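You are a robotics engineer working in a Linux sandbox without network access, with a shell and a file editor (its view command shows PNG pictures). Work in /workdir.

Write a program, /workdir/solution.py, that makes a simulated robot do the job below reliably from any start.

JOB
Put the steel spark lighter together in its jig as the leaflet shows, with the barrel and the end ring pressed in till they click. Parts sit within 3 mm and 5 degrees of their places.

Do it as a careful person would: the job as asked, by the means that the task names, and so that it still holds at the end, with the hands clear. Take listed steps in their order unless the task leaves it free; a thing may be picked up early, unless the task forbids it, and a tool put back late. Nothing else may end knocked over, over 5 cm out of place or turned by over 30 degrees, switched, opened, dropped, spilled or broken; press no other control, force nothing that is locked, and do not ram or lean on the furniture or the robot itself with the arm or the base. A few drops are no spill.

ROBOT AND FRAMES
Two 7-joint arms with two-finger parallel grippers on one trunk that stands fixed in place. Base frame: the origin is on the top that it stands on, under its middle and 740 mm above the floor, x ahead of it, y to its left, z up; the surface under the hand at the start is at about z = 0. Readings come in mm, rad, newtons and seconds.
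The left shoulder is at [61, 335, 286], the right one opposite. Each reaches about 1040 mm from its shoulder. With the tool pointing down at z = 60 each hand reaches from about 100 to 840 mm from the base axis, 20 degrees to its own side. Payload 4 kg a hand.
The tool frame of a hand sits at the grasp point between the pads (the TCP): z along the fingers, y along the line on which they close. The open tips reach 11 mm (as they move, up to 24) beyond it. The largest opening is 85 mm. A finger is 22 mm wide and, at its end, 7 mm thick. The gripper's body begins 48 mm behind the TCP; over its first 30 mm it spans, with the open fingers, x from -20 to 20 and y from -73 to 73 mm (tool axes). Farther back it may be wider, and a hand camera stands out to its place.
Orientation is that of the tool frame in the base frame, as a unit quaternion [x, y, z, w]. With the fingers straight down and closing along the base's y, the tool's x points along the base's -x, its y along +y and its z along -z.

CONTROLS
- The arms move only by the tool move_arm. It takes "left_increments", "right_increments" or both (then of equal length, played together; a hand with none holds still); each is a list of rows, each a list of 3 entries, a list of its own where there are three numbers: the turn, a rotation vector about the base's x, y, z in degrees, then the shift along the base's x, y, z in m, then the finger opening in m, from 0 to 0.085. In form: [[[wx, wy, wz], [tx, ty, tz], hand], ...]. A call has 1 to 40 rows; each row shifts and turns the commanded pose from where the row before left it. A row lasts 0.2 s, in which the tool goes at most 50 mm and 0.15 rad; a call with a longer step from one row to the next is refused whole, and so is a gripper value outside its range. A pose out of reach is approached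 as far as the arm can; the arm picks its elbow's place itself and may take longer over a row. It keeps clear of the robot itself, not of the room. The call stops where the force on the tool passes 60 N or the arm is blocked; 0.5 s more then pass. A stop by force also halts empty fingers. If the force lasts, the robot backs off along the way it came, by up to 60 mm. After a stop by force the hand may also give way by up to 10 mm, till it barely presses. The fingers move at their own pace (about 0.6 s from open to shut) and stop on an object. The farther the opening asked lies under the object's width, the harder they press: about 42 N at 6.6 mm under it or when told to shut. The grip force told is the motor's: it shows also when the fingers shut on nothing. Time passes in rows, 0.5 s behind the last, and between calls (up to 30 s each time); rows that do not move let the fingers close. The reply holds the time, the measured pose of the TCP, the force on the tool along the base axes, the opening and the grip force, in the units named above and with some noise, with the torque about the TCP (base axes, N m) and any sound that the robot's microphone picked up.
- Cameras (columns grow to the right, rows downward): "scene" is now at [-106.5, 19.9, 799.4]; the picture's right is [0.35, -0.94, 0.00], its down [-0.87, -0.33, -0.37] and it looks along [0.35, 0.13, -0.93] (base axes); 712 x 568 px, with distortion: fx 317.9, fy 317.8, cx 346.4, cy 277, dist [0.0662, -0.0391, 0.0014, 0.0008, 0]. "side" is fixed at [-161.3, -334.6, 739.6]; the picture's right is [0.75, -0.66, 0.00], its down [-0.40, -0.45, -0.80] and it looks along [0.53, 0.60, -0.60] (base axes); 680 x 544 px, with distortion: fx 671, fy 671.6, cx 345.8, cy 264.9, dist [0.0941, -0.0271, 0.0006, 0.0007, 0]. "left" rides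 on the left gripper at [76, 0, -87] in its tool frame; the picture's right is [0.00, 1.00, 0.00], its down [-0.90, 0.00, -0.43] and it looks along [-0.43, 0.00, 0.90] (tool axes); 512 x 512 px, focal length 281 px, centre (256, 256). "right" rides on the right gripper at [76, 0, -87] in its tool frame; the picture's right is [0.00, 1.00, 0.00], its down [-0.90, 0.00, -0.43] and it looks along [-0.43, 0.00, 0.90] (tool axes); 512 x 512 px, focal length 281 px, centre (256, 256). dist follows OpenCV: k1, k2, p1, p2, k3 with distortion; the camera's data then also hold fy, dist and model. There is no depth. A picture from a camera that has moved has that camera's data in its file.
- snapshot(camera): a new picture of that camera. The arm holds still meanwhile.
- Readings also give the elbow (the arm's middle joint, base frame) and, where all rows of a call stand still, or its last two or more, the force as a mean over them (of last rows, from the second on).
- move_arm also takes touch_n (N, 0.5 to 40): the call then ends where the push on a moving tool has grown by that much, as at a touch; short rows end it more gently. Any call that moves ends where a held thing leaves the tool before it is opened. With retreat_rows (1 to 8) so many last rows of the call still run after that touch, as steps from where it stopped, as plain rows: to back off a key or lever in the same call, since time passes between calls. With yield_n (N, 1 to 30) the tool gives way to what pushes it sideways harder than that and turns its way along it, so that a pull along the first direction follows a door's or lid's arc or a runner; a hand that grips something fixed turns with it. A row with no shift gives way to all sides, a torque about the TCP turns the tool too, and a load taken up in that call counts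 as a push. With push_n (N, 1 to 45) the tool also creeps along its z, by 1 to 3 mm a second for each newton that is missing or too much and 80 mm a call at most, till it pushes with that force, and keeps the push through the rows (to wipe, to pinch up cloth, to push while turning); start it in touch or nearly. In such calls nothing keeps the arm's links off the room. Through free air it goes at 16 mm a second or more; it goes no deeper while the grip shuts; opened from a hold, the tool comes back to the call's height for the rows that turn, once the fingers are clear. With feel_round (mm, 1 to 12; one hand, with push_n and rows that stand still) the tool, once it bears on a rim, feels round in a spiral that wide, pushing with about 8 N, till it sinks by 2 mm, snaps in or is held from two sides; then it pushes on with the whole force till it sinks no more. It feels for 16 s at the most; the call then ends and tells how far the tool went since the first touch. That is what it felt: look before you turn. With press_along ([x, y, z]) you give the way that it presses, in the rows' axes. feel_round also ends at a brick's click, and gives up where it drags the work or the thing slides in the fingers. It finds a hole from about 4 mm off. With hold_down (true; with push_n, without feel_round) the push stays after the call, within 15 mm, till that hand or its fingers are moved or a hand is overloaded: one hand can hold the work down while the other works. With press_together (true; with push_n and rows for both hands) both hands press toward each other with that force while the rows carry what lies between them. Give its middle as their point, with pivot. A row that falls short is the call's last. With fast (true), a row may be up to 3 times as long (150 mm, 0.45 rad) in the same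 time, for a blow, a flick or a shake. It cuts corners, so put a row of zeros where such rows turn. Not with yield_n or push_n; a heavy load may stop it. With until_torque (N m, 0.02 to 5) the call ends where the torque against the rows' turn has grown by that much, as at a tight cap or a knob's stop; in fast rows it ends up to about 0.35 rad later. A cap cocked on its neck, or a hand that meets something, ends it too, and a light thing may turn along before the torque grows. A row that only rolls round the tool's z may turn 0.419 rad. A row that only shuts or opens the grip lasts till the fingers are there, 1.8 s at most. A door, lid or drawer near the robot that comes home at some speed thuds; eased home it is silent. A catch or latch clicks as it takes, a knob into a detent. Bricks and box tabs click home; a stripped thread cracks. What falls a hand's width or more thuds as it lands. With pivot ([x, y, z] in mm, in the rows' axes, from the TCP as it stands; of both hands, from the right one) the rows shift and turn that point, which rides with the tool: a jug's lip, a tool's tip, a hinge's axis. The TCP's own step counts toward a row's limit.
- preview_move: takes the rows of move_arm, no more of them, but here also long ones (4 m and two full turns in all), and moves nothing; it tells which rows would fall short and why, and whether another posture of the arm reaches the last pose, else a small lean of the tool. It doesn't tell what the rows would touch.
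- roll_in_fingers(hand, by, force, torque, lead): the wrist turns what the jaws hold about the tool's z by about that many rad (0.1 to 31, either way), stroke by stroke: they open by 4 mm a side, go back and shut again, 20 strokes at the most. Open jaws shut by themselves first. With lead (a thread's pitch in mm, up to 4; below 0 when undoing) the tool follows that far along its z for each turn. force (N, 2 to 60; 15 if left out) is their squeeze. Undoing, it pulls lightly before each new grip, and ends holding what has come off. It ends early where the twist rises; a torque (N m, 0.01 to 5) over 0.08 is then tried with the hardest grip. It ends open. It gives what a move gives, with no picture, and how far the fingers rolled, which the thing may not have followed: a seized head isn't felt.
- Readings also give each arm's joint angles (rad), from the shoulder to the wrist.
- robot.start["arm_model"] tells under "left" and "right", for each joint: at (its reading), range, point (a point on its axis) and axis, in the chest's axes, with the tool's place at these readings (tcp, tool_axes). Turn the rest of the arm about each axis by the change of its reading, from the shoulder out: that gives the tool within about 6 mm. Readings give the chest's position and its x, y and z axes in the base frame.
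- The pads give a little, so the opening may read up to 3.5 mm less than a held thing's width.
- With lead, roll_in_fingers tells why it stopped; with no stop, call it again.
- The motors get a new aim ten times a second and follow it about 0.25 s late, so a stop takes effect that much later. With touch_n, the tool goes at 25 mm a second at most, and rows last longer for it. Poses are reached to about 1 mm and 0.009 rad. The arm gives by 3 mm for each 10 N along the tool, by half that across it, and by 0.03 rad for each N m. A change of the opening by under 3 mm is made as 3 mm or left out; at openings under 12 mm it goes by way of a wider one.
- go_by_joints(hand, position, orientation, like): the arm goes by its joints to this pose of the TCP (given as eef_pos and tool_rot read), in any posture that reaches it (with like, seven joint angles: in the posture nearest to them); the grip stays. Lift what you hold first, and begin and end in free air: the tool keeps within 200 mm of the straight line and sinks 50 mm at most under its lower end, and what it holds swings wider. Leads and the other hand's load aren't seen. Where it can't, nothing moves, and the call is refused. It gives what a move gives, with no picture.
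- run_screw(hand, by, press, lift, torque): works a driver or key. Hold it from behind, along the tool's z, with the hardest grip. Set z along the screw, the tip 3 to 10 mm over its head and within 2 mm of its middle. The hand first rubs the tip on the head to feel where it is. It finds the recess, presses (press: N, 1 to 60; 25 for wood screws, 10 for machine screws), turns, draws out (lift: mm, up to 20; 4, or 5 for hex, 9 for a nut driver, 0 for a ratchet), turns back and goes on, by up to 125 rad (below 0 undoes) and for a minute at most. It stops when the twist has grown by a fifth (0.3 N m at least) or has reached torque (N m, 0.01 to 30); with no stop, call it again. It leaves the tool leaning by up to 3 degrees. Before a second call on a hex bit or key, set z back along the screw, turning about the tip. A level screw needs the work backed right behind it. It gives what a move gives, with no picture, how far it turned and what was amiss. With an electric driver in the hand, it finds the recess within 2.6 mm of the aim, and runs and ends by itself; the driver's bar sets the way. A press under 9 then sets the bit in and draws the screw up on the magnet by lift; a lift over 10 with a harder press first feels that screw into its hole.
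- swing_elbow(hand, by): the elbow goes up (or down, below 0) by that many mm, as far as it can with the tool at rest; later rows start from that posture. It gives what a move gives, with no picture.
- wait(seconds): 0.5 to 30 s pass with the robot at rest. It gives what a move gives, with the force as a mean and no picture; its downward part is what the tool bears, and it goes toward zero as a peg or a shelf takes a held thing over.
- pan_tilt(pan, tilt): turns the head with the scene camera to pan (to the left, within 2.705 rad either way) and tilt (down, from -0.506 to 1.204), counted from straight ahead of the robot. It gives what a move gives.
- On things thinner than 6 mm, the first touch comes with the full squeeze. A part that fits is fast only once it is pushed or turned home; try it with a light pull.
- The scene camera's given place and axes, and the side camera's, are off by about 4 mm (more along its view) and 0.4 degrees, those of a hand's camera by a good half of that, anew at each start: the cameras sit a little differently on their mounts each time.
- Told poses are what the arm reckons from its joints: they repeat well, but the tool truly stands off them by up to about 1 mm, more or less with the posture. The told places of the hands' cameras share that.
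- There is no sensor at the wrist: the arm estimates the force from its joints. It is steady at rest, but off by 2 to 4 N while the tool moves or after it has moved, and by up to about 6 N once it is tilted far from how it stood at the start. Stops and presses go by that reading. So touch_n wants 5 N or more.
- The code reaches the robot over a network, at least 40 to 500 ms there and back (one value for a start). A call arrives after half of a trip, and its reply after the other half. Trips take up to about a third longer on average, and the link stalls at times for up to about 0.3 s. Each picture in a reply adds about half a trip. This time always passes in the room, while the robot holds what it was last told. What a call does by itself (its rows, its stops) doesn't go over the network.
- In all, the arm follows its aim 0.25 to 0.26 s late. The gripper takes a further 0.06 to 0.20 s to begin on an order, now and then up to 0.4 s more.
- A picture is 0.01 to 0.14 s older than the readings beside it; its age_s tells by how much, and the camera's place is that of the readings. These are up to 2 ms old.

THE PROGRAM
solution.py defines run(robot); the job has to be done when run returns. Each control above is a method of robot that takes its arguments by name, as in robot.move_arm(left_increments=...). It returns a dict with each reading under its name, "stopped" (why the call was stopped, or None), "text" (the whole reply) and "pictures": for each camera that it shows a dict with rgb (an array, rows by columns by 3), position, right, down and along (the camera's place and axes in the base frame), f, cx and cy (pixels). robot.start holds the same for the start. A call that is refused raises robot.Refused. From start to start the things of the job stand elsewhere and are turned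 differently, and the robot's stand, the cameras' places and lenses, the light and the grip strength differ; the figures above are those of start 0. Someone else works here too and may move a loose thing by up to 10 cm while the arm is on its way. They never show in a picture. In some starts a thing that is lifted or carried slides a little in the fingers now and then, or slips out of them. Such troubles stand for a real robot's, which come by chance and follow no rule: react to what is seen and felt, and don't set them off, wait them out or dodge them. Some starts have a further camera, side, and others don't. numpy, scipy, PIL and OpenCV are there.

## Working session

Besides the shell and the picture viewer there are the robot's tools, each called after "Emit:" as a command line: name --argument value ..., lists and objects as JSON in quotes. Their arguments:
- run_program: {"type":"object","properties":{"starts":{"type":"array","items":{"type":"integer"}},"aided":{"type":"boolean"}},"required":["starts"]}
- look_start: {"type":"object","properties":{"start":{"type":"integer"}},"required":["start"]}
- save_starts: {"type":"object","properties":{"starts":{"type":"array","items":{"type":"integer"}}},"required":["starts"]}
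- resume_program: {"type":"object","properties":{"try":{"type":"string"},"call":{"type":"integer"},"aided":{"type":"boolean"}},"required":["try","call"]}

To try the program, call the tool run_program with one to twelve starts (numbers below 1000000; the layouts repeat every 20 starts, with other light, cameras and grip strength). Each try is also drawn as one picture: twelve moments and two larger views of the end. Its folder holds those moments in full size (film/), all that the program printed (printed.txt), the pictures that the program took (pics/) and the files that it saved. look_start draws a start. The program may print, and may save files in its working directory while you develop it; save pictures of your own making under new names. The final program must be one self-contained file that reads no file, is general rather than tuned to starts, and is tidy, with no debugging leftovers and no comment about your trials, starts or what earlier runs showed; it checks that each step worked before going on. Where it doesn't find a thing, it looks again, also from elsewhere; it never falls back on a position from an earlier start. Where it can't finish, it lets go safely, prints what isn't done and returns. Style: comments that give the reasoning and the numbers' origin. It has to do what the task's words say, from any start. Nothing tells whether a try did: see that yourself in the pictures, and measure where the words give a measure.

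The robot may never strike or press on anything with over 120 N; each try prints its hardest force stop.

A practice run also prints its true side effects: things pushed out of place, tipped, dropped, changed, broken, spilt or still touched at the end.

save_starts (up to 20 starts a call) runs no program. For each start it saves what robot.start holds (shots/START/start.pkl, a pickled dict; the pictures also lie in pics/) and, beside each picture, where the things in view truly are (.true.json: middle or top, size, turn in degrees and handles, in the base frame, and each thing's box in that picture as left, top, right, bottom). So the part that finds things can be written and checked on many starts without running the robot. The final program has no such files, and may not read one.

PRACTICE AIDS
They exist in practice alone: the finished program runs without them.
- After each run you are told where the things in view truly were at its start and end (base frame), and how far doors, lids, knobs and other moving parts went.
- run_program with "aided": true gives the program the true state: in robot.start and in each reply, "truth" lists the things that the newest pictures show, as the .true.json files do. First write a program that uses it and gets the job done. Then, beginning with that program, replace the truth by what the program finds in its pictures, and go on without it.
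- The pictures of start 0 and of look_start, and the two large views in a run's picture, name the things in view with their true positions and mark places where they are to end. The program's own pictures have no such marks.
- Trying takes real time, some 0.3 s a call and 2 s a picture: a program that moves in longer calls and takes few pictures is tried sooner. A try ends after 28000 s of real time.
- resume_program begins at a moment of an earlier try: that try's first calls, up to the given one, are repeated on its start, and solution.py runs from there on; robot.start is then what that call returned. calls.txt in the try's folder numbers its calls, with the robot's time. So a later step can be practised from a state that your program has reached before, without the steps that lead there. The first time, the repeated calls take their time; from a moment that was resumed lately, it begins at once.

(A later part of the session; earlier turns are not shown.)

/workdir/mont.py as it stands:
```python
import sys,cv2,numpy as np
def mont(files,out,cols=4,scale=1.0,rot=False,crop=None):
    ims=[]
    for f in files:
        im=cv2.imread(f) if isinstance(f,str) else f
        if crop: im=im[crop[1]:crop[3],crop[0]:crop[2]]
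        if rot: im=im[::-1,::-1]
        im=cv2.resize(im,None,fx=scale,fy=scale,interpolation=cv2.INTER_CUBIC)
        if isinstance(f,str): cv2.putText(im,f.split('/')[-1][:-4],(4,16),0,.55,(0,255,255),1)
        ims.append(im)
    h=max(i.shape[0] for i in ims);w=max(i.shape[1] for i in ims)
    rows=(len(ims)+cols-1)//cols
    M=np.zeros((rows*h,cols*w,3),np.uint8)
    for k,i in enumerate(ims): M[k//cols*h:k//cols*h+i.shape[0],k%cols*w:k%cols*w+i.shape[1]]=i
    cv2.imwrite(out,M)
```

```bash
cd /workdir; cut -c1-260 runs/008_start17/printed.txt | head -12; python3 -c "
from mont import *; import pickle
L=pickle.load(open('runs/008_start17/log.pkl','rb'))
def im(e,crop=None,s=1):
    i=np.ascontiguousarray(e['pic']['rgb'][::-1,::-1,::-1])
    if crop: i=i[crop[1]:crop[3],crop[0]:crop[2]]
    i=cv2.resize(i,None,fx=s,fy=s,interpolation=cv2.INTER_CUBIC);cv2.putText(i,e['tag'],(4,16),0,.55,(0,255,255),1);return i
mont([im(e,(176,60,336,280),1.6) for e in L[:12]],'b.png',6)
"
```

```text
REACH t 4.5 p [419.8 291.5 348.1] F [1.6, -2.0, 0.4] T [0.29, 0.24, -0.21] gap 85.2 0.1 ['left hand out of reach, approached as far as the arm can: row 10 (row 10: joint 6, 7 at its end (1 is at the shoulder); short by 9.0 mm and 0.087 rad)']
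gripped t 14.5 p [465.8  99.   46.9] F [3.2, -1.2, 6.2] T [0.07, -0.27, -0.17] gap 32.4 37.7 []
REACH t 41.5 p [383.9 128.  347. ] F [1.1, -3.5, 0.5] T [0.38, 0.25, -0.18] gap 85.2 0.1 ['left hand out of reach, approached as far as the arm can: row 7 (row 7: joint 6, 7 at its end (1 is at the shoulder); short by 22.0 mm and 0.017 rad)']
REACH t 49.9 p [459.   94.2 261.9] F [0.1, -3.2, -4.5] T [0.11, -0.11, -0.12] gap 31.6 37.7 ['right hand out of reach, approached as far as the arm can: row 3 (row 3: the arm would meet the other arm; short by 39.0 mm and 0.0 rad)', 'stops so far: 1', 'stopped
gripped t 76.3 p [279.4   2.5  46.4] F [2.5, -1.3, 0.6] T [0.06, 0.22, -0.08] gap 0.0 30.5 ['stops so far: 2', 'stopped in row 3 (right hand): the held thing left the tool; the commanded pose is now the measured one']
REACH t 93.8 p [402.3 161.  339.2] F [0.1, -2.3, -0.2] T [0.19, -0.01, -0.16] gap 85.2 0.0 ['left hand out of reach, approached as far as the arm can: row 7 (row 7: joint 6, 7 at its end (1 is at the shoulder); short by 22.0 mm and 0.017 rad)', 'stops so far: 
gripped t 122.0 p [447.9 -82.   80.3] F [2.2, -1.3, 1.9] T [0.06, 0.27, -0.06] gap 10.8 37.8 ['stops so far: 2']
REACH t 136.4 p [384.9 129.5 334.5] F [1.2, -1.7, 0.5] T [0.2, 0.27, -0.24] gap 85.2 0.1 ['left hand out of reach, approached as far as the arm can: row 7 (row 7: joint 6, 7 at its end (1 is at the shoulder); short by 15.0 mm and 0.017 rad)', 'stops so far: 2'
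REACH t 154.4 p [384.4 133.6 335.7] F [1.3, -4.0, -0.9] T [0.41, 0.17, -0.25] gap 85.2 0.1 ['left hand out of reach, approached as far as the arm can: row 1 (row 1: joint 6, 7 at its end (1 is at the shoulder); short by 31.0 mm and 0.035 rad)', 'stops so far: 
REACH t 158.6 p [425.1  92.  292.6] F [3.5, -4.9, 2.8] T [0.22, 0.33, -0.15] gap 30.0 0.1 ['right hand out of reach, approached as far as the arm can: row 6 (row 6: the arm would meet the other arm; short by 7.0 mm and 0.0 rad)', 'stops so far: 3', 'stopped in
REACH t 159.9 p [430.8 112.5 272.2] F [3.4, -35.1, 25.3] T [2.83, -0.05, -0.43] gap 28.4 0.1 ['right hand out of reach, approached as far as the arm can: row 2 (row 2: the arm would meet the other arm; short by 3.0 mm and 0.0 rad)', 'stops so far: 3']
REACH t 161.1 p [430.7 112.4 272.2] F [3.5, -35.0, 25.3] T [2.84, -0.04, -0.43] gap 28.4 0.1 ['right hand out of reach, approached as far as the arm can: row 1 (row 1: the arm would meet the other arm; short by 39.0 mm and 0.0 rad)', 'stops so far: 3']
```

View /workdir/b.png

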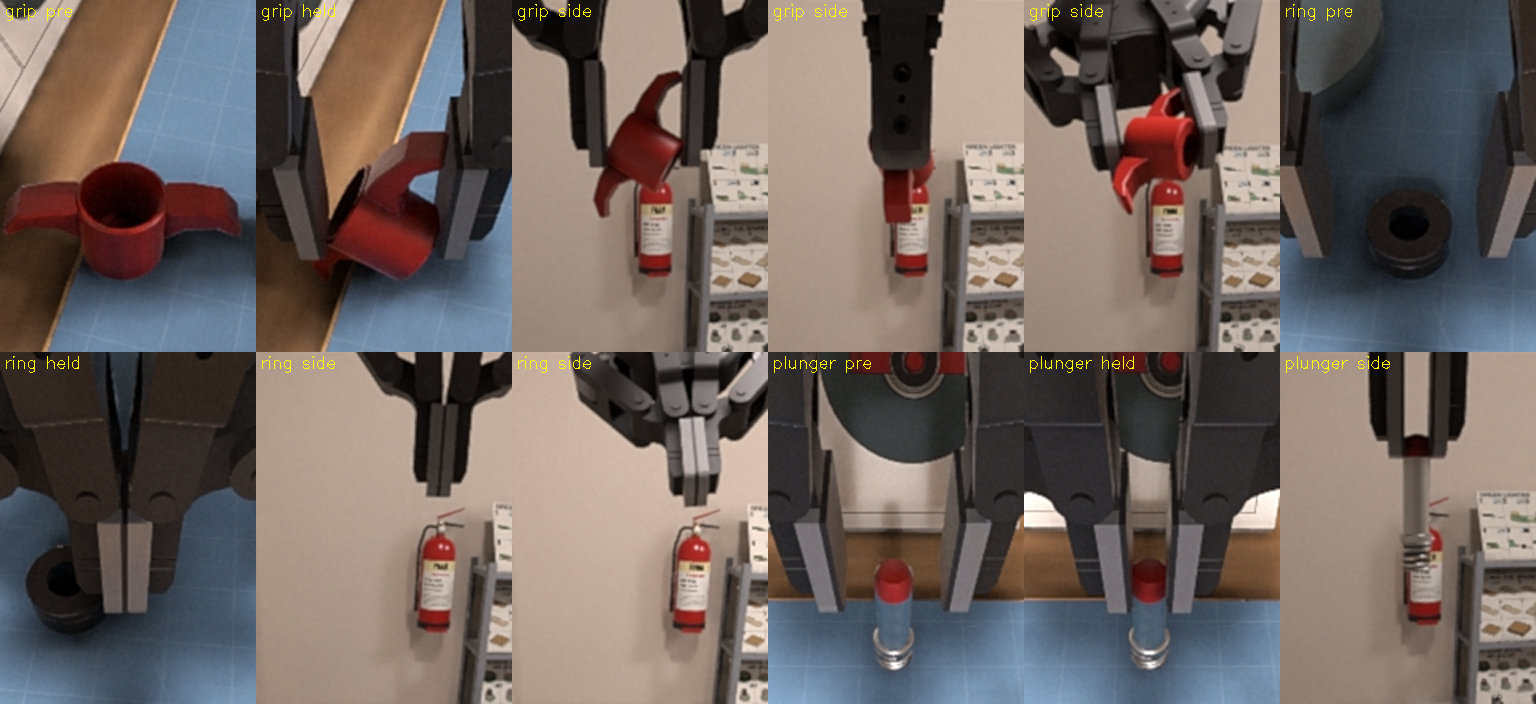

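```bash
cd /workdir; python3 -c "
import pickle,numpy as np
np.set_printoptions(precision=0,suppress=True,linewidth=200)
for i in range(20):
    s=pickle.load(open(f'shots/{i}/start.pkl','rb'))
    print(i,np.degrees(s['left_joint angles']),np.degrees(s['right_joint angles']),s['left_tool_rot'],s['right_tool_rot'])
for r in ('003_start0','007_start13'):
  try:
    for e in pickle.load(open(f'runs/{r}/log.pkl','rb'))[::4]: print(e['tag'],np.degrees(e['q'][0]),np.degrees(e['q'][1]))
  except Exception as e: pass
from mont import *
mont([f'shots/{i}/pics/000_scene.png' for i in (4,6,7,10,14,15)],'a.png',3,.8)
"
```

```text
0 [  12.   14.   36.   90.   -8.   79. -155.] [ 46.  20.   0.  80.  -0.  80. 134.] [0.002, 1.0, -0.001, 0.0] [0.0, 1.0, 0.0, 0.0]
1 [ -5.  19. -41.  87.  13.  79. 142.] [-11.  16. -46.  84.  12.  84. 145.] [0.001, 1.0, 0.001, 0.001] [0.0, 1.0, 0.0, 0.0]
2 [  35.   27.   67.   87.  -25.   83. -147.] [ 12.  25. -30.  82.  12.  76. 137.] [0.0, 1.0, 0.0, 0.0] [0.0, 1.0, 0.0, 0.0]
3 [-17.  10. -39. 101.   7.  71. 156.] [  9.  24. -31.  88.  13.  72. 139.] [0.0, 1.0, 0.0, 0.0] [-0.001, 1.0, 0.0, 0.0]
4 [ 18.  34. -21.  53.  12.  95. 145.] [  27.   27.   67.   82.  -25.   87. -141.] [-0.001, 1.0, 0.0, 0.0] [-0.001, 1.0, -0.001, 0.002]
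5 [  8.  18. -24.  89.   7.  75. 147.] [-33.  33. -70.  89.  31.  81. 140.] [0.0, 1.0, 0.0, 0.0] [0.0, 1.0, 0.0, 0.001]
6 [ 34.  47. -15.  32.  11. 102. 138.] [   2.    8.   35.   99.   -5.   75. -147.] [0.0, 1.0, -0.001, 0.0] [0.0, 1.0, 0.001, -0.001]
7 [  -8.   26.   29.   78.  -12.   79. -142.] [ 52.  28.   0.  66.  -0.  86. 127.] [0.0, 1.0, 0.0, 0.0] [0.001, 1.0, 0.001, 0.0]
8 [   5.   14.   23.   83.   -6.   84. -161.] [ 36.  17.  -9.  86.   3.  78. 135.] [0.001, 1.0, 0.0, 0.0] [0.0, 1.0, 0.0, 0.0]
9 [ -4.  21. -43.  86.  14.  79. 140.] [-27.  30. -62.  85.  26.  81. 144.] [-0.001, 1.0, 0.0, 0.0] [0.0, 1.0, 0.0, 0.001]
10 [ 22.  36. -17.  49.  10.  96. 145.] [-38.  33. -75.  91.  33.  80. 141.] [-0.001, 1.0, 0.0, 0.0] [-0.001, 1.0, 0.0, 0.001]
11 [  0.  19. -37.  81.  12.  84. 143.] [-29.  30. -68.  81.  28.  87. 143.] [-0.001, 1.0, 0.0, 0.0] [0.0, 1.0, 0.0, 0.0]
12 [ -3.  21. -43.  82.  14.  83. 139.] [  31.   32.   60.   86.  -28.   78. -149.] [0.0, 1.0, 0.0, 0.0] [-0.001, 1.0, 0.0, 0.001]
13 [ -5.  17. -39.  88.  11.  79. 145.] [-30.  33. -69.  87.  31.  81. 140.] [0.0, 1.0, 0.0, 0.0] [0.0, 1.0, 0.0, 0.001]
14 [  15.   15.   55.   96.  -13.   75. -138.] [ 48.  23.  -1.  69.   0.  88. 131.] [0.0, 1.0, -0.002, 0.001] [0.0, 1.0, 0.0, 0.0]
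15 [  31.   23.   63.   92.  -21.   78. -145.] [ 39.  18.  -6.  88.   2.  74. 135.] [0.0, 1.0, 0.0, 0.0] [0.0, 1.0, 0.001, 0.0]
16 [  21.   32.   44.   83.  -22.   74. -155.] [ 35.  16.  -9.  88.   3.  76. 136.] [0.0, 1.0, 0.0, 0.0] [0.0, 1.0, 0.0, 0.0]
17 [ -9.  17. -39.  99.  12.  68. 147.] [ -3.  17. -39.  80.  11.  87. 144.] [-0.001, 1.0, 0.0, 0.003] [0.002, 1.0, 0.002, 0.0]
18 [ 25.  14. -19.  88.   4.  79. 136.] [-48.  38. -89.  93.  39.  87. 136.] [0.0, 1.0, 0.0, 0.0] [0.0, 1.0, 0.0, 0.0]
19 [  3.  17. -30.  86.   9.  80. 146.] [ -8.  19. -45.  88.  14.  79. 142.] [0.0, 1.0, 0.0, 0.0] [0.0, 1.0, 0.0, 0.0]
hand0 [-19.  19. -74. 114.  21.  62. 116.] [ -33.   96. -161.  129.   61.   84.  161.]
ring look [ 27.  57. -43.  75.  40.  63.  55.] [ -36.  102. -175.  111.   53.  107.  175.]
crystal look [ 19.  26. -41. 142.  45.  24.  30.] [ -36.  102. -175.  111.   53.  107.  175.]
grip look [ 41.  51. -42.  88.  39.  56.  35.] [ -36.  102. -175.  111.   53.  107.  175.]
slug own [-33.  19. -93. 100.  20.  81. 117.] [  -2.   92. -137.  128.  100.   76.  144.]
crystal side [-30.  25. -98. 100.  25.  84. 109.] [-28.  43. -91. 127. 111.  -0. 118.]
plunger held [-11.  43. -56. 116.  50.  48. 105.] [-85.  43. -76.  98. 159. -83. 104.]
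```

View /workdir/a.png

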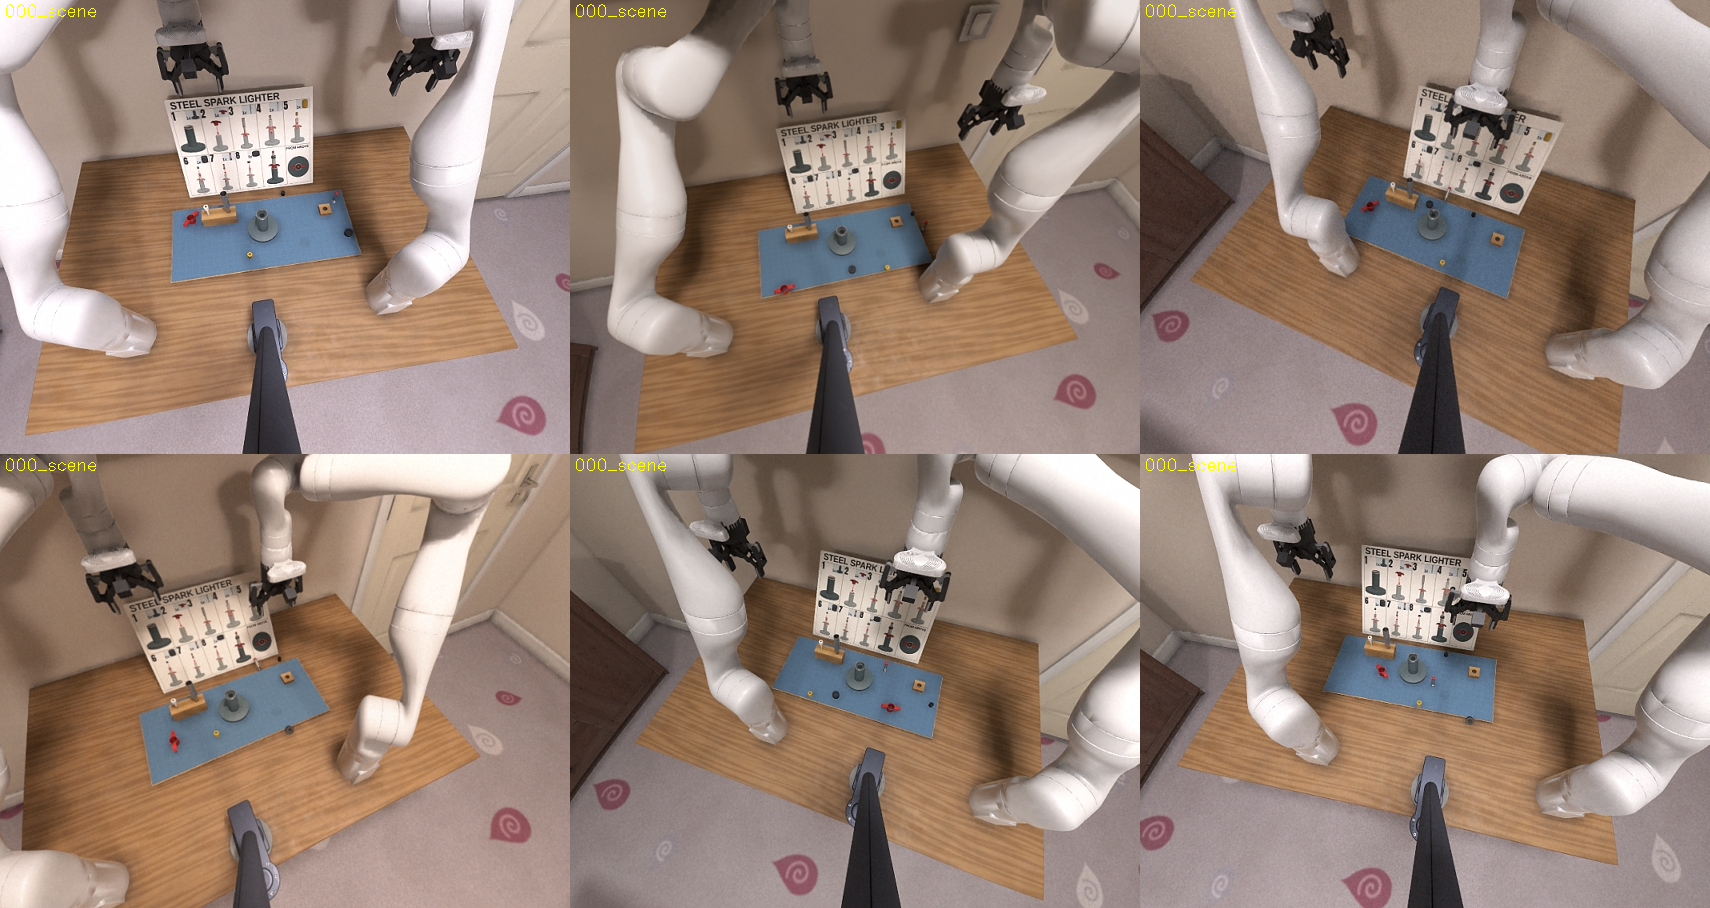

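```bash
cd /workdir; mkdir -p src; cat > src/10_geometry.py <<'E'
import itertools

import cv2
import numpy as np
from scipy.spatial.transform import Rotation

X, Y, Z = np.eye(3)


# --------------------------------------------------------------------------
# Frames (4 x 4 matrices, mm) and solids
# --------------------------------------------------------------------------

def unit(v):
    return v / np.maximum(np.linalg.norm(v, axis=-1, keepdims=True), 1e-9)


def angle(a, b):
    """Degrees between two directions."""
    return float(np.degrees(np.arccos(np.clip(unit(a) @ unit(b), -1, 1))))


def frame(rotation=None, origin=(0, 0, 0)):
    T = np.eye(4)
    if rotation is not None:
        T[:3, :3] = rotation
    T[:3, 3] = origin
    return T


def shift(*offset):
    return frame(None, np.ravel(offset))


def turn(axis, degrees):
    return frame(Rotation.from_rotvec(unit(axis) * np.radians(degrees)).as_matrix())


def swing(a, b):
    """The shortest turn that takes direction a to direction b."""
    axis = np.cross(a, b)
    return turn(axis if np.linalg.norm(axis) > 1e-9 else X, angle(a, b))


def about(point, T):
    return shift(point) @ T @ shift(-np.asarray(point))


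def inv(T):
    return frame(T[:3, :3].T, -T[:3, :3].T @ T[:3, 3])


def apply(T, points):
    return np.asarray(points, float) @ T[:3, :3].T + T[:3, 3]


def turn_vector(A, B):
    """The rotation vector (rad, base axes) that takes frame A's axes to B's."""
    return Rotation.from_matrix(B[:3, :3] @ A[:3, :3].T).as_rotvec()


def heading(v):
    return float(np.degrees(np.arctan2(v[1], v[0])))


def wrap(degrees, period=360):
    return (degrees + period / 2) % period - period / 2


def spaced(a, b, step):
    """Points about `step` apart on the segment from a to b, without its ends."""
    n = max(1, int(np.linalg.norm(b - a) / step))
    return a + (np.arange(n)[:, None] + 0.5) / n * (b - a)


class Solid:
    """An anticlockwise outline, turned about z (r, z) or drawn along y (x, z).

    `marks` lists the corners of the outline that show as edges in a picture,
    `colour` names the colour class that the solid has, if it has one.
    """

    def __init__(self, outline, y=None, marks=None, colour=None):
        self.outline = np.array(outline, float)
        self.y = y
        self.marks = range(len(outline)) if marks is None else marks
        self.colour = colour
        (u0, z0), (u1, z1) = self.outline.min(0), self.outline.max(0)
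        self.low = np.array([u0, y[0], z0] if y else [-u1, -u1, z0])
        self.high = np.array([u1, y[1], z1] if y else [u1, u1, z1])

    def sides(self):
        return zip(self.outline, np.roll(self.outline, -1, 0))

    def distance(self, points, reach):
        """Signed distance of each point; anything beyond `reach` reads as `reach`."""
        result = np.full(len(points), float(reach))
        near = np.all((points > self.low - reach) & (points < self.high + reach), 1)
        if not near.any():
            return result
        x, y, z = points[near].T
        u = x if self.y else np.hypot(x, y)
        squared, inside = np.full(len(u), np.inf), np.zeros(len(u), bool)
        for (u0, z0), (u1, z1) in self.sides():
            if not self.y and u0 == u1 == 0:
                continue
            du, dz = u1 - u0, z1 - z0
            t = np.clip(((u - u0) * du + (z - z0) * dz) / (du * du + dz * dz), 0, 1)
            squared = np.minimum(squared, (u - u0 - t * du) ** 2 + (z - z0 - t * dz) ** 2)
            if dz:
                inside ^= ((z0 > z) != (z1 > z)) & (u < u0 + (z - z0) * du / dz)
        d = np.sqrt(squared) * np.where(inside, -1, 1)
        if self.y:
            side = np.maximum(self.y[0] - y, y - self.y[1])
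            d = np.where((d > 0) & (side > 0), np.hypot(d, side), np.maximum(d, side))
        result[near] = np.minimum(d, reach)
        return result

    def skin(self, step):
        """Points on the surface, about `step` apart, the corners among them."""
        profile = np.vstack([np.vstack([a, spaced(a, b, step)]) for a, b in self.sides()])
        if self.y:
            ys = np.linspace(*self.y, 2 + int((self.y[1] - self.y[0]) / step))
            return np.array([(u, y, z) for u, z in profile for y in ys])
        return np.vstack([circle(r, z, step)[0] for r, z in profile if r > 0])

    def edges(self, eye, step):
        """Points and tangents of the creases and of the outline as seen from `eye`."""
        curves, lines = [], []
        if self.y:
            for a, b in self.sides():
                lines += [((a[0], y, a[1]), (b[0], y, b[1])) for y in self.y if len(self.marks)]
            for u, z in self.outline[list(self.marks)]:
                lines.append(((u, self.y[0], z), (u, self.y[1], z)))
        else:
            curves = [circle(r, z, step) for r, z in self.outline[list(self.marks)] if r > 0]
            for (r0, z0), (r1, z1) in self.sides():
                if z1 - z0 < 2 or r0 == 0:
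                    continue
                # The sight line grazes a cone where it stands square to its normal.
                grazing = (r0 + (r1 - r0) / (z1 - z0) * (eye[2] - z0)) / max(np.hypot(*eye[:2]), 1e-6)
                if abs(grazing) < 1:
                    for a in np.arctan2(eye[1], eye[0]) + np.arccos(grazing) * np.array([-1, 1]):
                        c, s = np.cos(a), np.sin(a)
                        lines.append(((r0 * c, r0 * s, z0), (r1 * c, r1 * s, z1)))
        for a, b in np.array(lines, float):
            points = spaced(a, b, step)
            curves.append((points, np.tile(unit(b - a), (len(points), 1))))
        return curves


def circle(r, z, step):
    a = np.linspace(0, 2 * np.pi, max(8, int(2 * np.pi * r / step)), endpoint=False)
    c, s = np.cos(a), np.sin(a)
    return np.c_[r * c, r * s, z + 0 * a], np.c_[-s, c, 0 * a]


def box(x, y, z, **options):
    return Solid([(x[0], z[0]), (x[1], z[0]), (x[1], z[1]), (x[0], z[1])], sorted(y), **options)


def rod(r, z, **options):
    return Solid([(0, z[0]), (r, z[0]), (r, z[1]), (0, z[1])], **options)


class Body:
    """Solids at a pose in the base frame."""

    def __init__(self, name, solids, T=None):
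        self.name, self.solids = name, solids
        self.T = np.eye(4) if T is None else T
        self.low = np.min([s.low for s in solids], 0)
        self.high = np.max([s.high for s in solids], 0)

    def at(self, T):
        return Body(self.name, self.solids, T)

    @property
    def foot(self):
        return self.T[:3, 3]

    @property
    def axis(self):
        return self.T[:3, 2]

    @property
    def middle(self):
        return apply(self.T, (self.low + self.high) / 2)

    @property
    def top(self):
        return apply(self.T, (0, 0, self.high[2]))

    @property
    def tilt(self):
        return angle(self.axis, Z)

    def skin(self, step):
        return apply(self.T, np.vstack([s.skin(step) for s in self.solids]))

    def distance(self, points, reach):
        local = apply(inv(self.T), points)
        result = np.full(len(points), float(reach))
        near = np.all((local > self.low - reach) & (local < self.high + reach), 1)
        if near.any():
            result[near] = np.min([s.distance(local[near], reach) for s in self.solids], 0)
        return result


def clearance(points, bodies, reach):
    """The least distance from the points to the bodies, `reach` at the most."""
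    return min([b.distance(points, reach).min() for b in bodies], default=reach)
E
cat > src/20_shapes.py <<'E'


# --------------------------------------------------------------------------
# The kit and the hand. All sizes (mm) are measured in close hand-camera
# pictures. A part's origin is the middle of its foot, z runs up its axis.
# --------------------------------------------------------------------------

def wing(sign):
    outline = [(11.5, 14.5), (16, 17.5), (21, 18.5), (27, 17), (31.5, 13), (32.5, 14), (28, 21), (20, 23), (11.5, 23)]
    return Solid([(sign * x, z) for x, z in outline][::sign], (-6, 6), marks=[5, 6] if sign > 0 else [3, 2], colour="red")


SHAPES = {name: Body(name, solids) for name, solids in {
    "jig": [rod(48, (0, 10), marks=[1, 2]),
            Solid([(6.8, 10), (16, 10), (16, 92), (13, 92), (13, 86), (6.8, 86)], marks=[1, 2, 3, 5])],
    "grip": [Solid([(7, 0), (12, 0), (12, 24), (10.2, 24), (10.2, 4), (7, 4)], marks=[1, 2, 3, 5], colour="red"),
             wing(1), wing(-1)],
    "barrel": [Solid([(4, 0), (6, 0), (6, 76), (9.5, 77), (9.5, 142), (8, 142), (8, 80), (4, 80)], marks=[1, 3, 4, 5])],
    "electrode": [Solid([(0, 0), (0.7, 0), (0.7, 5), (3.5, 9), (3.5, 76), (0, 76)], marks=[], colour="white"),
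                  Solid([(0, 76), (7, 76), (7, 86), (3, 86), (0, 86)], marks=[1, 2, 3], colour="white")],
    "crystal": [Solid([(0, 0), (4.5, 0), (7, 0), (7, 18), (4.5, 18), (0, 18)], marks=[1, 2, 3, 4], colour="yellow")],
    "slug": [rod(7, (0, 14), colour="black")],
    "plunger": [Solid([(0, 0), (6.8, 0), (6.8, 15), (5.2, 15), (5.2, 44), (0, 44)], marks=[1, 2]),
                Solid([(0, 44), (5.5, 44), (5.5, 51), (4, 53), (0, 53)], marks=[1, 3], colour="red")],
    "ring": [Solid([(10, 0), (12.5, 0), (12.5, 12), (6, 12), (6, 8), (10, 8)], marks=[0, 1, 2, 3], colour="black")],
}.items()}
E
cat > src/30_fit.py <<'E'


# --------------------------------------------------------------------------
# Pictures, and fitting bodies to their edges
# --------------------------------------------------------------------------

class View:
    """A picture with its camera's pose. `screens` are the bodies that may hide things."""

    def __init__(self, picture, mount=None, screens=(), hand=None):
        self.rgb = picture["rgb"].astype(np.float32)
        self.f, self.centre = picture["f"], np.array([picture["cx"], picture["cy"]]) - 0.5
        axes = np.column_stack([picture[k] for k in ("right", "down", "along")])
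        self.told = frame(Rotation.from_matrix(axes).as_matrix(), picture["position"])
        self.T = self.told if mount is None else self.told @ mount
        self.screens, self.hand = list(screens), hand
        # Light smoothing takes out the grain; slopes are taken relative to the
        # brightness, so that an edge counts alike in light and in shade.
        smooth = cv2.GaussianBlur(self.rgb, (0, 0), 0.6)
        self.slopes = [cv2.Scharr(smooth, -1, dx, 1 - dx) / 32 for dx in (1, 0)]
        self.level = cv2.GaussianBlur(self.rgb.mean(2), (0, 0), 2.5) + 25

    @property
    def eye(self):
        return self.T[:3, 3]

    def project(self, points):
        local = apply(inv(self.T), points)
        return self.centre + self.f * local[..., :2] / np.maximum(local[..., 2:], 1)

    def ray(self, pixels):
        flat = (np.asarray(pixels, float) - self.centre) / self.f
        return unit(np.concatenate([flat, np.ones_like(flat[..., :1])], -1) @ self.T[:3, :3].T)

    def on_level(self, pixels, z):
        """Where the pixels' rays meet the height z."""
        ray = self.ray(pixels)
        return self.eye + ray * (z - self.eye[2]) / np.minimum(ray[..., 2:], -0.05)

    def scale(self, point):
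        """Pixels to a millimetre at that point."""
        return self.f / max(apply(inv(self.T), point)[2], 1)

    def sees(self, points, bodies):
        """Which points lie in the picture with none of the bodies in front of them."""
        pixels = self.project(points)
        seen = np.all((pixels > 4) & (pixels < np.array(self.rgb.shape[1::-1]) - 5), 1)
        # Steps of 1 mm near the point catch the thinnest wall, the barrel's 1.5 mm.
        steps = np.r_[0.7:30:1.0, 30:170:2.5]
        towards = unit(self.eye - points)
        for body in bodies:
            size = np.linalg.norm(body.high - body.low) / 2
            live = seen & (np.linalg.norm(np.cross(body.middle - points, towards), axis=1) < size)
            if live.any():
                trail = points[live, None] + steps[:, None] * towards[live, None]
                blocked = body.distance(trail.reshape(-1, 3), 0) < -0.12
                seen[live] = ~blocked.reshape(-1, len(steps)).any(1)
        return seen


def sample(image, pixels):
    pixels = pixels.astype(np.float32)
    return cv2.remap(image, pixels[..., 0], pixels[..., 1], cv2.INTER_CUBIC, borderMode=cv2.BORDER_REPLICATE)


class Trace:
    """A body's visible edge points in one view, with the picture's edges across each of them."""

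    def __init__(self, view, body, others, width):
        self.view, self.body = view, body
        # A point every 2 pixels or so; big bodies get a few hundred in all.
        step = max(2 / view.scale(body.middle), np.linalg.norm(body.high - body.low) / 120)
        eye = apply(inv(body.T), view.eye)
        curves = [c for s in body.solids for c in s.edges(eye, step)]
        points = apply(body.T, np.vstack([c[0] for c in curves]))
        tangents = np.vstack([c[1] for c in curves]) @ body.T[:3, :3].T
        seen = view.sees(points, [body] + others + view.screens)
        self.points, tangents = points[seen], tangents[seen]
        self.count = len(self.points)
        if not self.count:
            return
        self.pixels = view.project(self.points)
        along = unit(view.project(self.points + 0.1 * tangents) - self.pixels)
        self.normals = np.c_[-along[:, 1], along[:, 0]]
        # How far each pixel moves across its edge for a millimetre along x, y, z.
        self.gain = np.stack([((view.project(self.points + 0.1 * e) - self.pixels) * self.normals).sum(1) * 10
                              for e in np.eye(3)], 1)
        offsets = np.arange(-width - 1, width + 1.1, 0.5)
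        grid = self.pixels[:, None] + offsets[:, None] * self.normals[:, None]
        gx, gy = (sample(g, grid) for g in view.slopes)
        across = ((gx * self.normals[:, :1, None] + gy * self.normals[:, 1:, None]) ** 2).sum(2)
        height = np.sqrt(across)
        a, b, c = height[:, :-2], height[:, 1:-1], height[:, 2:]
        self.offsets = offsets[1:-1] + 0.25 * (a - c) / np.minimum(a - 2 * b + c, -1e-6)
        # Grain gives a relative slope of about 0.02 a pixel; 0.07 counts as half an edge.
        # An edge that runs across the model's counts for nothing.
        relative = b / sample(view.level, grid[:, 1:-1])
        aligned = (across / ((gx ** 2 + gy ** 2).sum(2) + 1e-6))[:, 1:-1]
        self.strength = ((b > a) & (b >= c)) * relative ** 2 / (relative ** 2 + 0.07 ** 2) * aligned ** 3
        best = np.argsort(-self.strength, 1)[:, :int(3 + width / 2)]
        self.strength = np.take_along_axis(self.strength, best, 1)
        self.offsets = np.take_along_axis(self.offsets, best, 1).clip(-99, 99)

    def match(self, moved, sigma):
        """Weights of the picture's edges, for points that have moved by `moved` pixels."""
        return self.strength * np.exp(-0.5 * ((self.offsets - moved[..., None]) / sigma) ** 2)

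    def support(self):
        """The share of the points that lie on an edge of the picture."""
        return float(self.match(np.zeros(self.count), 0.8).max(1).mean()) if self.count else 0.0

    def rows(self, pivot):
        """Pixel motion for a shift (mm) and a turn (rad) about the pivot."""
        return np.c_[self.gain, np.cross(self.points - pivot, self.gain)]


def looseness(mm, degrees, axes=None):
    """The weight matrix of a prior, from its spreads along and about three axes."""
    weights = np.diag(1 / np.r_[np.broadcast_to(mm, 3), np.radians(np.broadcast_to(degrees, 3))] ** 2)
    both = np.kron(np.eye(2), np.eye(3) if axes is None else axes[:3, :3])
    return both @ weights @ both.T


def nudge(step, pivot):
    return shift(step[:3]) @ about(pivot, frame(Rotation.from_rotvec(step[3:]).as_matrix()))


def fit(views, free, cameras=(), fixed=(), width=5):
    """Move bodies, and cameras, till the bodies' edges lie on those of the pictures.

    free:    (body, prior) pairs; the prior ties the body to the pose it came with.
    cameras: (views, prior) pairs; the views share one error of the camera's
             mount, and the prior is in the camera's axes.
    Edges are sought within `width` pixels. Returns each free body's support.
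    """
    bodies = [body for body, _ in free]
    priors = [prior for _, prior in list(free) + list(cameras)]
    prior = np.zeros((6 * len(priors),) * 2)
    for i, block in enumerate(priors):
        prior[6 * i:6 * i + 6, 6 * i:6 * i + 6] = block
    total = np.zeros(len(prior))
    for reach in (width, max(width / 2, 2.5), 2, None):
        traces = [Trace(v, b, [o for o in bodies + list(fixed) if o is not b], reach or 2)
                  for v in views for b in bodies]
        traces = [t for t in traces if t.count]
        if reach is None or not traces:
            break
        jacobians = []
        for t in traces:
            J = np.zeros((t.count, len(total)))
            i = bodies.index(t.body)
            J[:, 6 * i:6 * i + 6] = t.rows(t.body.middle)
            for i, (group, _) in enumerate(cameras, len(bodies)):
                if t.view in group:
                    J[:, 6 * i:6 * i + 6] = -t.rows(t.view.eye) @ np.kron(np.eye(2), t.view.T[:3, :3])
            jacobians.append(J)
        step = np.zeros(len(total))
        # Edges are matched softly, first from afar and then ever more closely.
        for sigma in np.geomspace(reach / 2, max(reach / 6, 0.5), 10):
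            lhs, rhs = prior.copy(), -prior @ total
            for t, J in zip(traces, jacobians):
                weights = t.match(J @ step, sigma)
                mass = weights.sum(1) + 1e-9
                # Neighbouring points err alike, so each counts for a third.
                trust = mass / (mass + 0.25) / (3 * sigma ** 2)
                lhs += J.T @ (J * trust[:, None])
                rhs += J.T @ (trust * (weights * t.offsets).sum(1) / mass)
            step = np.linalg.solve(lhs, rhs)
        total += step
        for i, body in enumerate(bodies):
            body.T = nudge(step[6 * i:6 * i + 6], body.middle) @ body.T
        for i, (group, _) in enumerate(cameras, len(bodies)):
            for view in group:
                view.T = view.T @ nudge(step[6 * i:6 * i + 6], np.zeros(3))
    return [sum(t.support() * t.count for t in traces if t.body is b)
            / max(sum(t.count for t in traces if t.body is b), 1) for b in bodies]
E
cat > dev/ut.py <<'E'
import glob,json,pickle,sys
import numpy as np,cv2
from mont import mont
np.set_printoptions(precision=2,suppress=True,linewidth=170)
def load_src(upto='99'):
    import types
    m=types.ModuleType('S'); src=''.join(open(f).read() for f in sorted(glob.glob('/workdir/src/*.py')) if f.split('/')[-1][:2]<=upto)
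    open('/tmp/S.py','w').write(src); exec(compile(src,'/tmp/S.py','exec'),m.__dict__); return m
def pic(path):
    d=json.load(open(path[:-4]+'.json')); d['rgb']=cv2.imread(path)[:,:,::-1].copy(); return d
def overlay(S,view,bodies,tag='',size=420,margin=10,fixed=(),rot=True,plain=False,centre=None,half=None):
    P=np.vstack([view.project(b.skin(5)) for b in bodies]); c=(P.min(0)+P.max(0))/2; h=(P.max(0)-P.min(0)).max()/2+margin
    if centre is not None: c=np.array(centre,float)
    if half is not None: h=half
    s=size/(2*h); M=np.array([[s,0,size/2-s*c[0]],[0,s,size/2-s*c[1]]])
    if rot: M=-M+[[0,0,size],[0,0,size]]
    im=cv2.warpAffine(np.ascontiguousarray(view.rgb[:,:,::-1]),M,(size,size),flags=cv2.INTER_CUBIC)
    im=(255*(im.clip(0,255)/255)**0.7).astype(np.uint8)
    if not plain:
      for b in bodies:
        t=S.Trace(view,b,[o for o in list(bodies)+list(fixed) if o is not b],2)
        if not t.count: continue
        m=t.match(np.zeros(t.count),.8).max(1)
        for p,w in zip(t.pixels@M[:,:2].T+M[:,2],m):
            cv2.circle(im,tuple(np.round(p*8).astype(int)),8,(0,255,0) if w>.35 else (255,0,255),-1,cv2.LINE_AA,3)
    cv2.putText(im,tag,(3,13),0,.45,(0,255,255),1)
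    return im
E
cat > t1.py <<'E'
from dev.ut import *
S=load_src()
ims=[]
def do(name,files,T,mm=3,deg=.3,cam=True):
    V=[S.View(pic(f)) for f in files]; b=S.SHAPES[name].at(T)
    s=S.fit(V,[(b,S.looseness(mm,deg))],[([v],S.looseness(2.5,.3)) for v in V] if cam else [],width=8)
    print(name,s,b.foot,b.tilt)
    for v in V: ims.append(overlay(S,v,[b],name,size=490))
r='runs/003_start0/pics/'
do('jig',[r+'006_right.png',r+'010_right.png'],S.shift(315,120,11))
do('grip',[r+'044_left.png'],S.shift(256,320,11)@S.turn(S.Z,69),deg=(.3,.3,3))
do('barrel',[r+'036_right.png',r+'058_left.png'],S.shift(367,218,11),deg=1)
do('electrode',[r+'058_left.png'],S.shift(367,278,11),deg=1)
do('plunger',[r+'031_right.png'],S.shift(439,-81,0))
L=pickle.load(open('runs/008_start17/log.pkl','rb'))
def dl(name,e,T,mm=3,deg=.3):
    v=S.View(e['pic']); b=S.SHAPES[name].at(T); s=S.fit([v],[(b,S.looseness(mm,deg))],width=8);print(name,s,b.foot,b.tilt); ims.append(overlay(S,v,[b],name,size=490))
dl('grip',L[0],S.shift(462,99,11)@S.turn(S.Z,15),deg=(.3,.3,3))
dl('ring',L[5],S.shift(279,2,11))
e=L[11];dl('plunger',e,S.shift(e['A'][0]-[0,0,24.2+45]),deg=2)
L=pickle.load(open('runs/007_start13/log.pkl','rb'))
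dl('crystal',L[7],S.shift(200,-136,11));dl('slug',L[5],S.shift(455,41,0))
mont(ims,'a.png',4)
E
time python3 t1.py
```

```text
jig [0.43676722790210587] [315.74 119.65  13.72] 0.6507244927388548
grip [0.480833905424286] [253.85 319.59  10.58] 0.5214265815396655
barrel [0.5124425817250055] [366.64 218.41  11.  ] 0.07266414140887742
electrode [0.4664852273513769] [366.35 278.32  10.39] 0.39743413099426544
plunger [0.5858221660982155] [439.92 -79.08  -2.25] 0.2663384061161497
grip [0.47426470411827587] [464.22  96.68  11.48] 0.2999066934782424
ring [0.5990312756381314] [282.71   4.34  11.47] 0.3172204373200368
plunger [0.39356375135869154] [ 326.18 -197.92  261.47] 1.7532508808412797
crystal [0.8264577235353222] [ 202.95 -133.93   11.23] 0.15037302710929287
slug [0.7589906065762315] [459.4   42.92  -3.97] 0.13880081087167997
real	0m1.310s
user	0m1.445s
sys	0m0.169s
```

View /workdir/a.png

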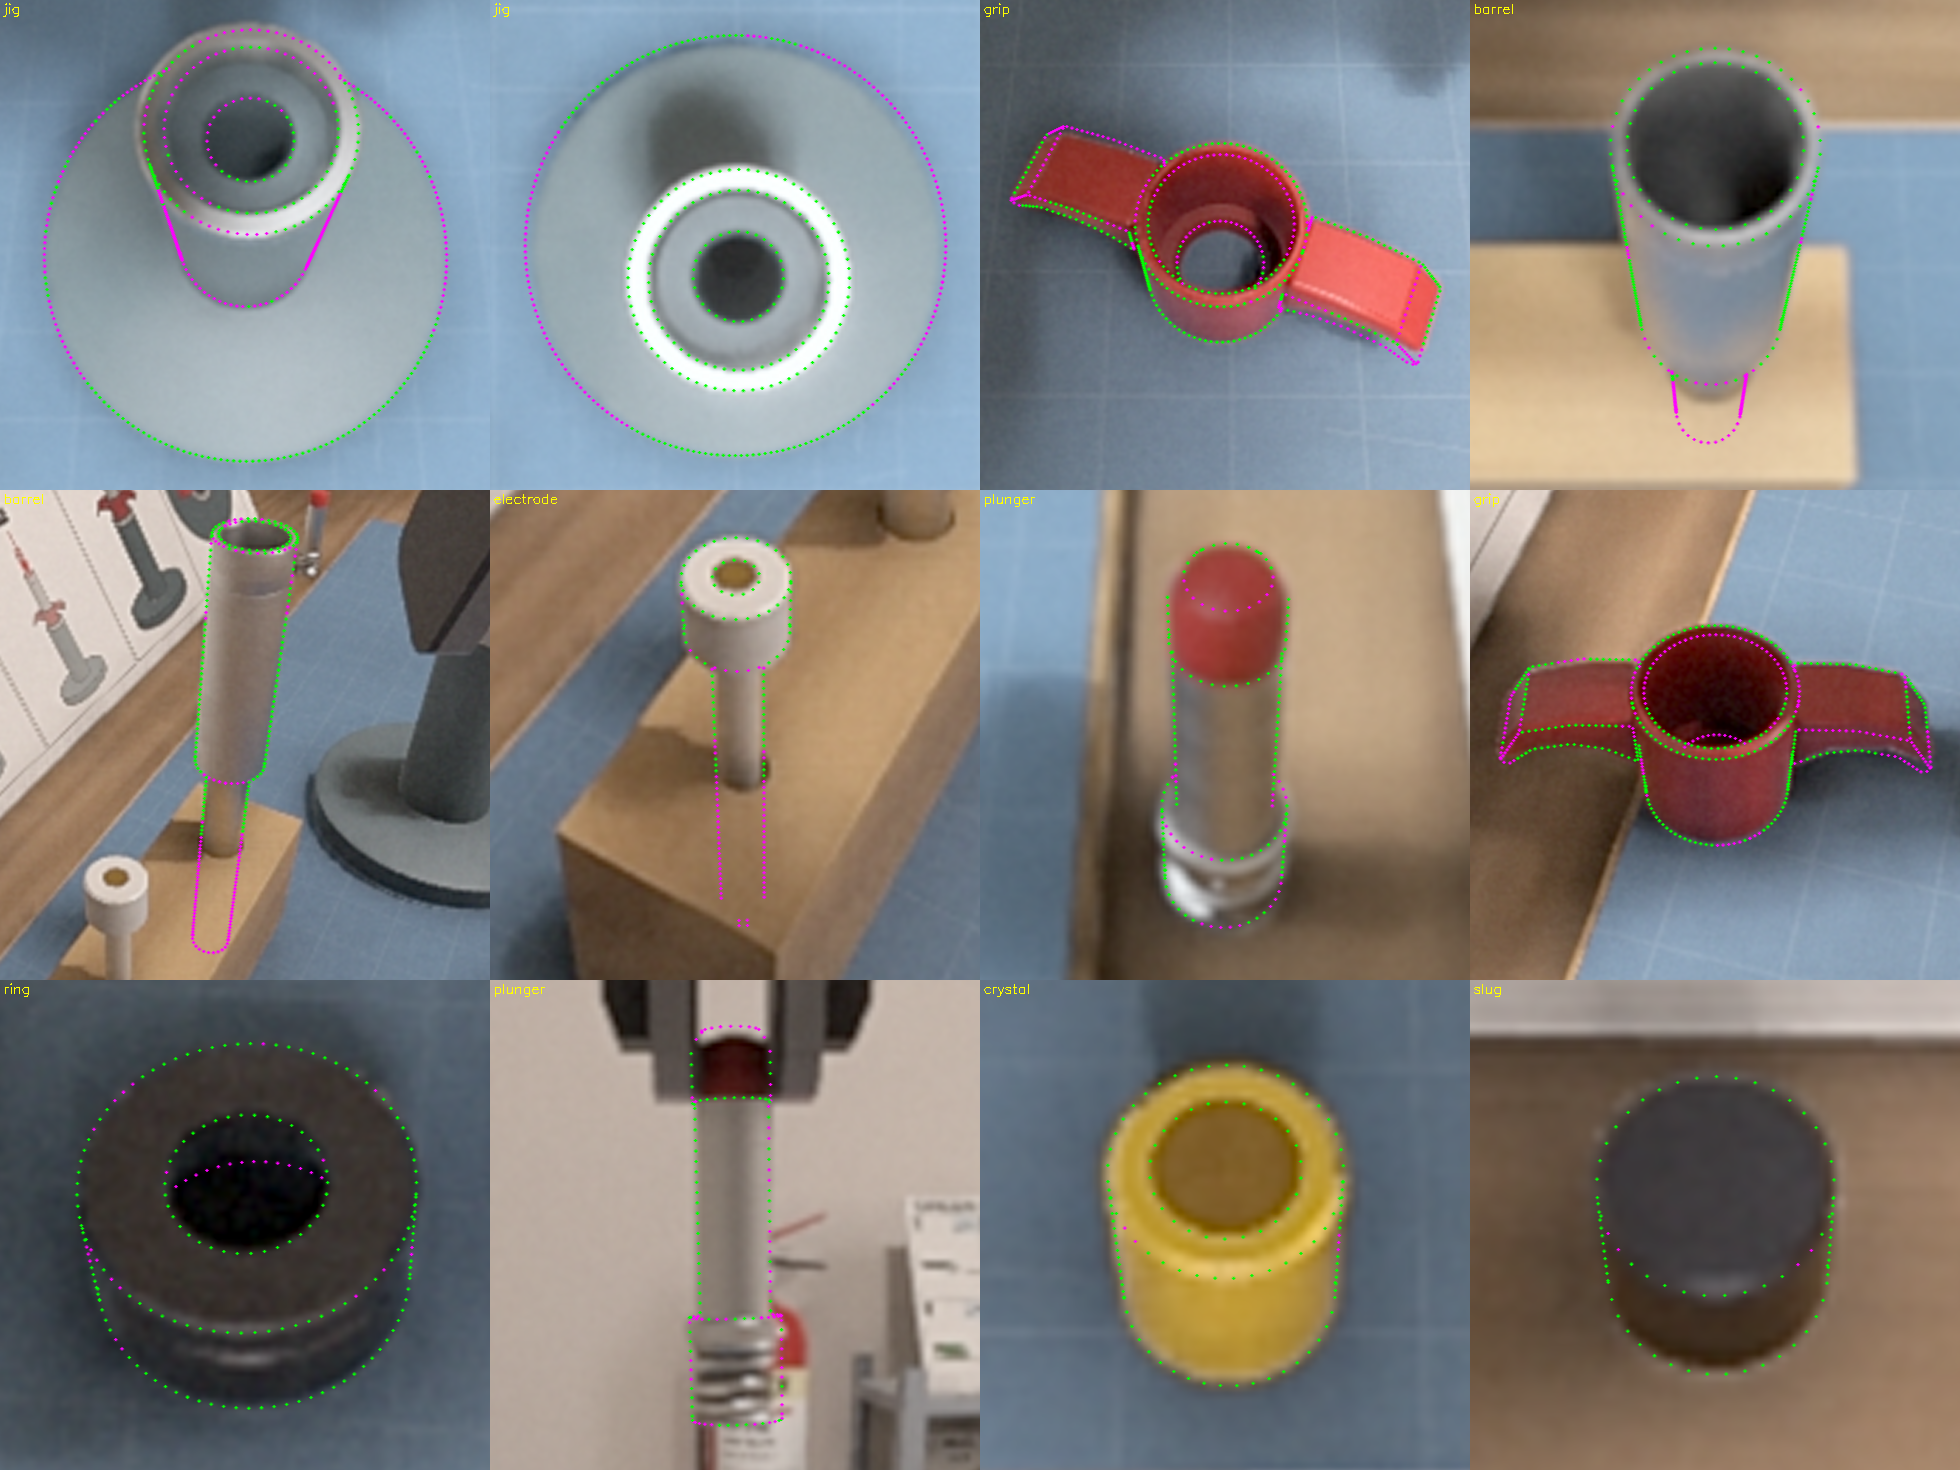

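```bash
cd /workdir; python3 - <<'E'
from dev.ut import *
S=load_src()
# rough measures of fixtures from single pictures
def bp(f,px,z):
    p=pic(f); v=S.View(p)
    if 'dist' in p:
        K=np.array([[p['f'],0,p['cx']],[0,p['fy'],p['cy']],[0,0,1]]); u=cv2.undistortPoints(np.array(px,float)[:,None],K,np.array(p['dist']))[:,0]; px=u*p['f']+v.centre
    return v.on_level(np.array(px,float),z)
for z in (80,100,120): print('mast plate',bp('shots/0/pics/000_scene.png',[(370,322),(391,327),(345,400)],z))
print('table',bp('shots/0/pics/000_scene.png',[(235,98),(597,201),(567,498),(91,305)],0))
for z in (25,27,31): print('holder',bp('shots/0/pics/000_right.png',[(178,150),(206,150),(207,180),(180,180)],z))
p=pic('runs/003_start0/pics/036_right.png')
f=lambda x,y:(383-(x-1024)/2,345-(y-512)/2)
print('rack',bp('runs/003_start0/pics/036_right.png',[f(1072,788),f(1341,788),f(1345,886),f(1056,886)],56))
E
```

```text
mast plate [[ 77.32  30.67  80.  ]
 [ 83.23 -17.94  80.  ]
 [-97.85  26.35  80.  ]]
mast plate [[ 72.21  30.37 100.  ]
 [ 77.95 -16.88 100.  ]
 [-98.09  26.17 100.  ]]
mast plate [[ 67.1   30.07 120.  ]
 [ 72.68 -15.83 120.  ]
 [-98.33  25.99 120.  ]]
table [[ 676.35  718.91    0.  ]
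 [ 671.76 -466.71   -0.  ]
 [-108.21 -467.75    0.  ]
 [-107.47  716.65    0.  ]]
holder [[ 333.57 -102.1    25.  ]
 [ 333.58  -66.79   25.  ]
 [ 370.74  -68.29   25.  ]
 [ 370.73 -103.87   25.  ]]
holder [[ 333.4  -101.58   27.  ]
 [ 333.41  -66.46   27.  ]
 [ 370.37  -67.96   27.  ]
 [ 370.36 -103.35   27.  ]]
holder [[ 333.05 -100.55   31.  ]
 [ 333.06  -65.8    31.  ]
 [ 369.63  -67.28   31.  ]
 [ 369.62 -102.29   31.  ]]
rack [[385.35 298.8   56.  ]
 [385.55 195.38  56.  ]
 [349.71 195.6   56.  ]
 [349.51 298.71  56.  ]]
```

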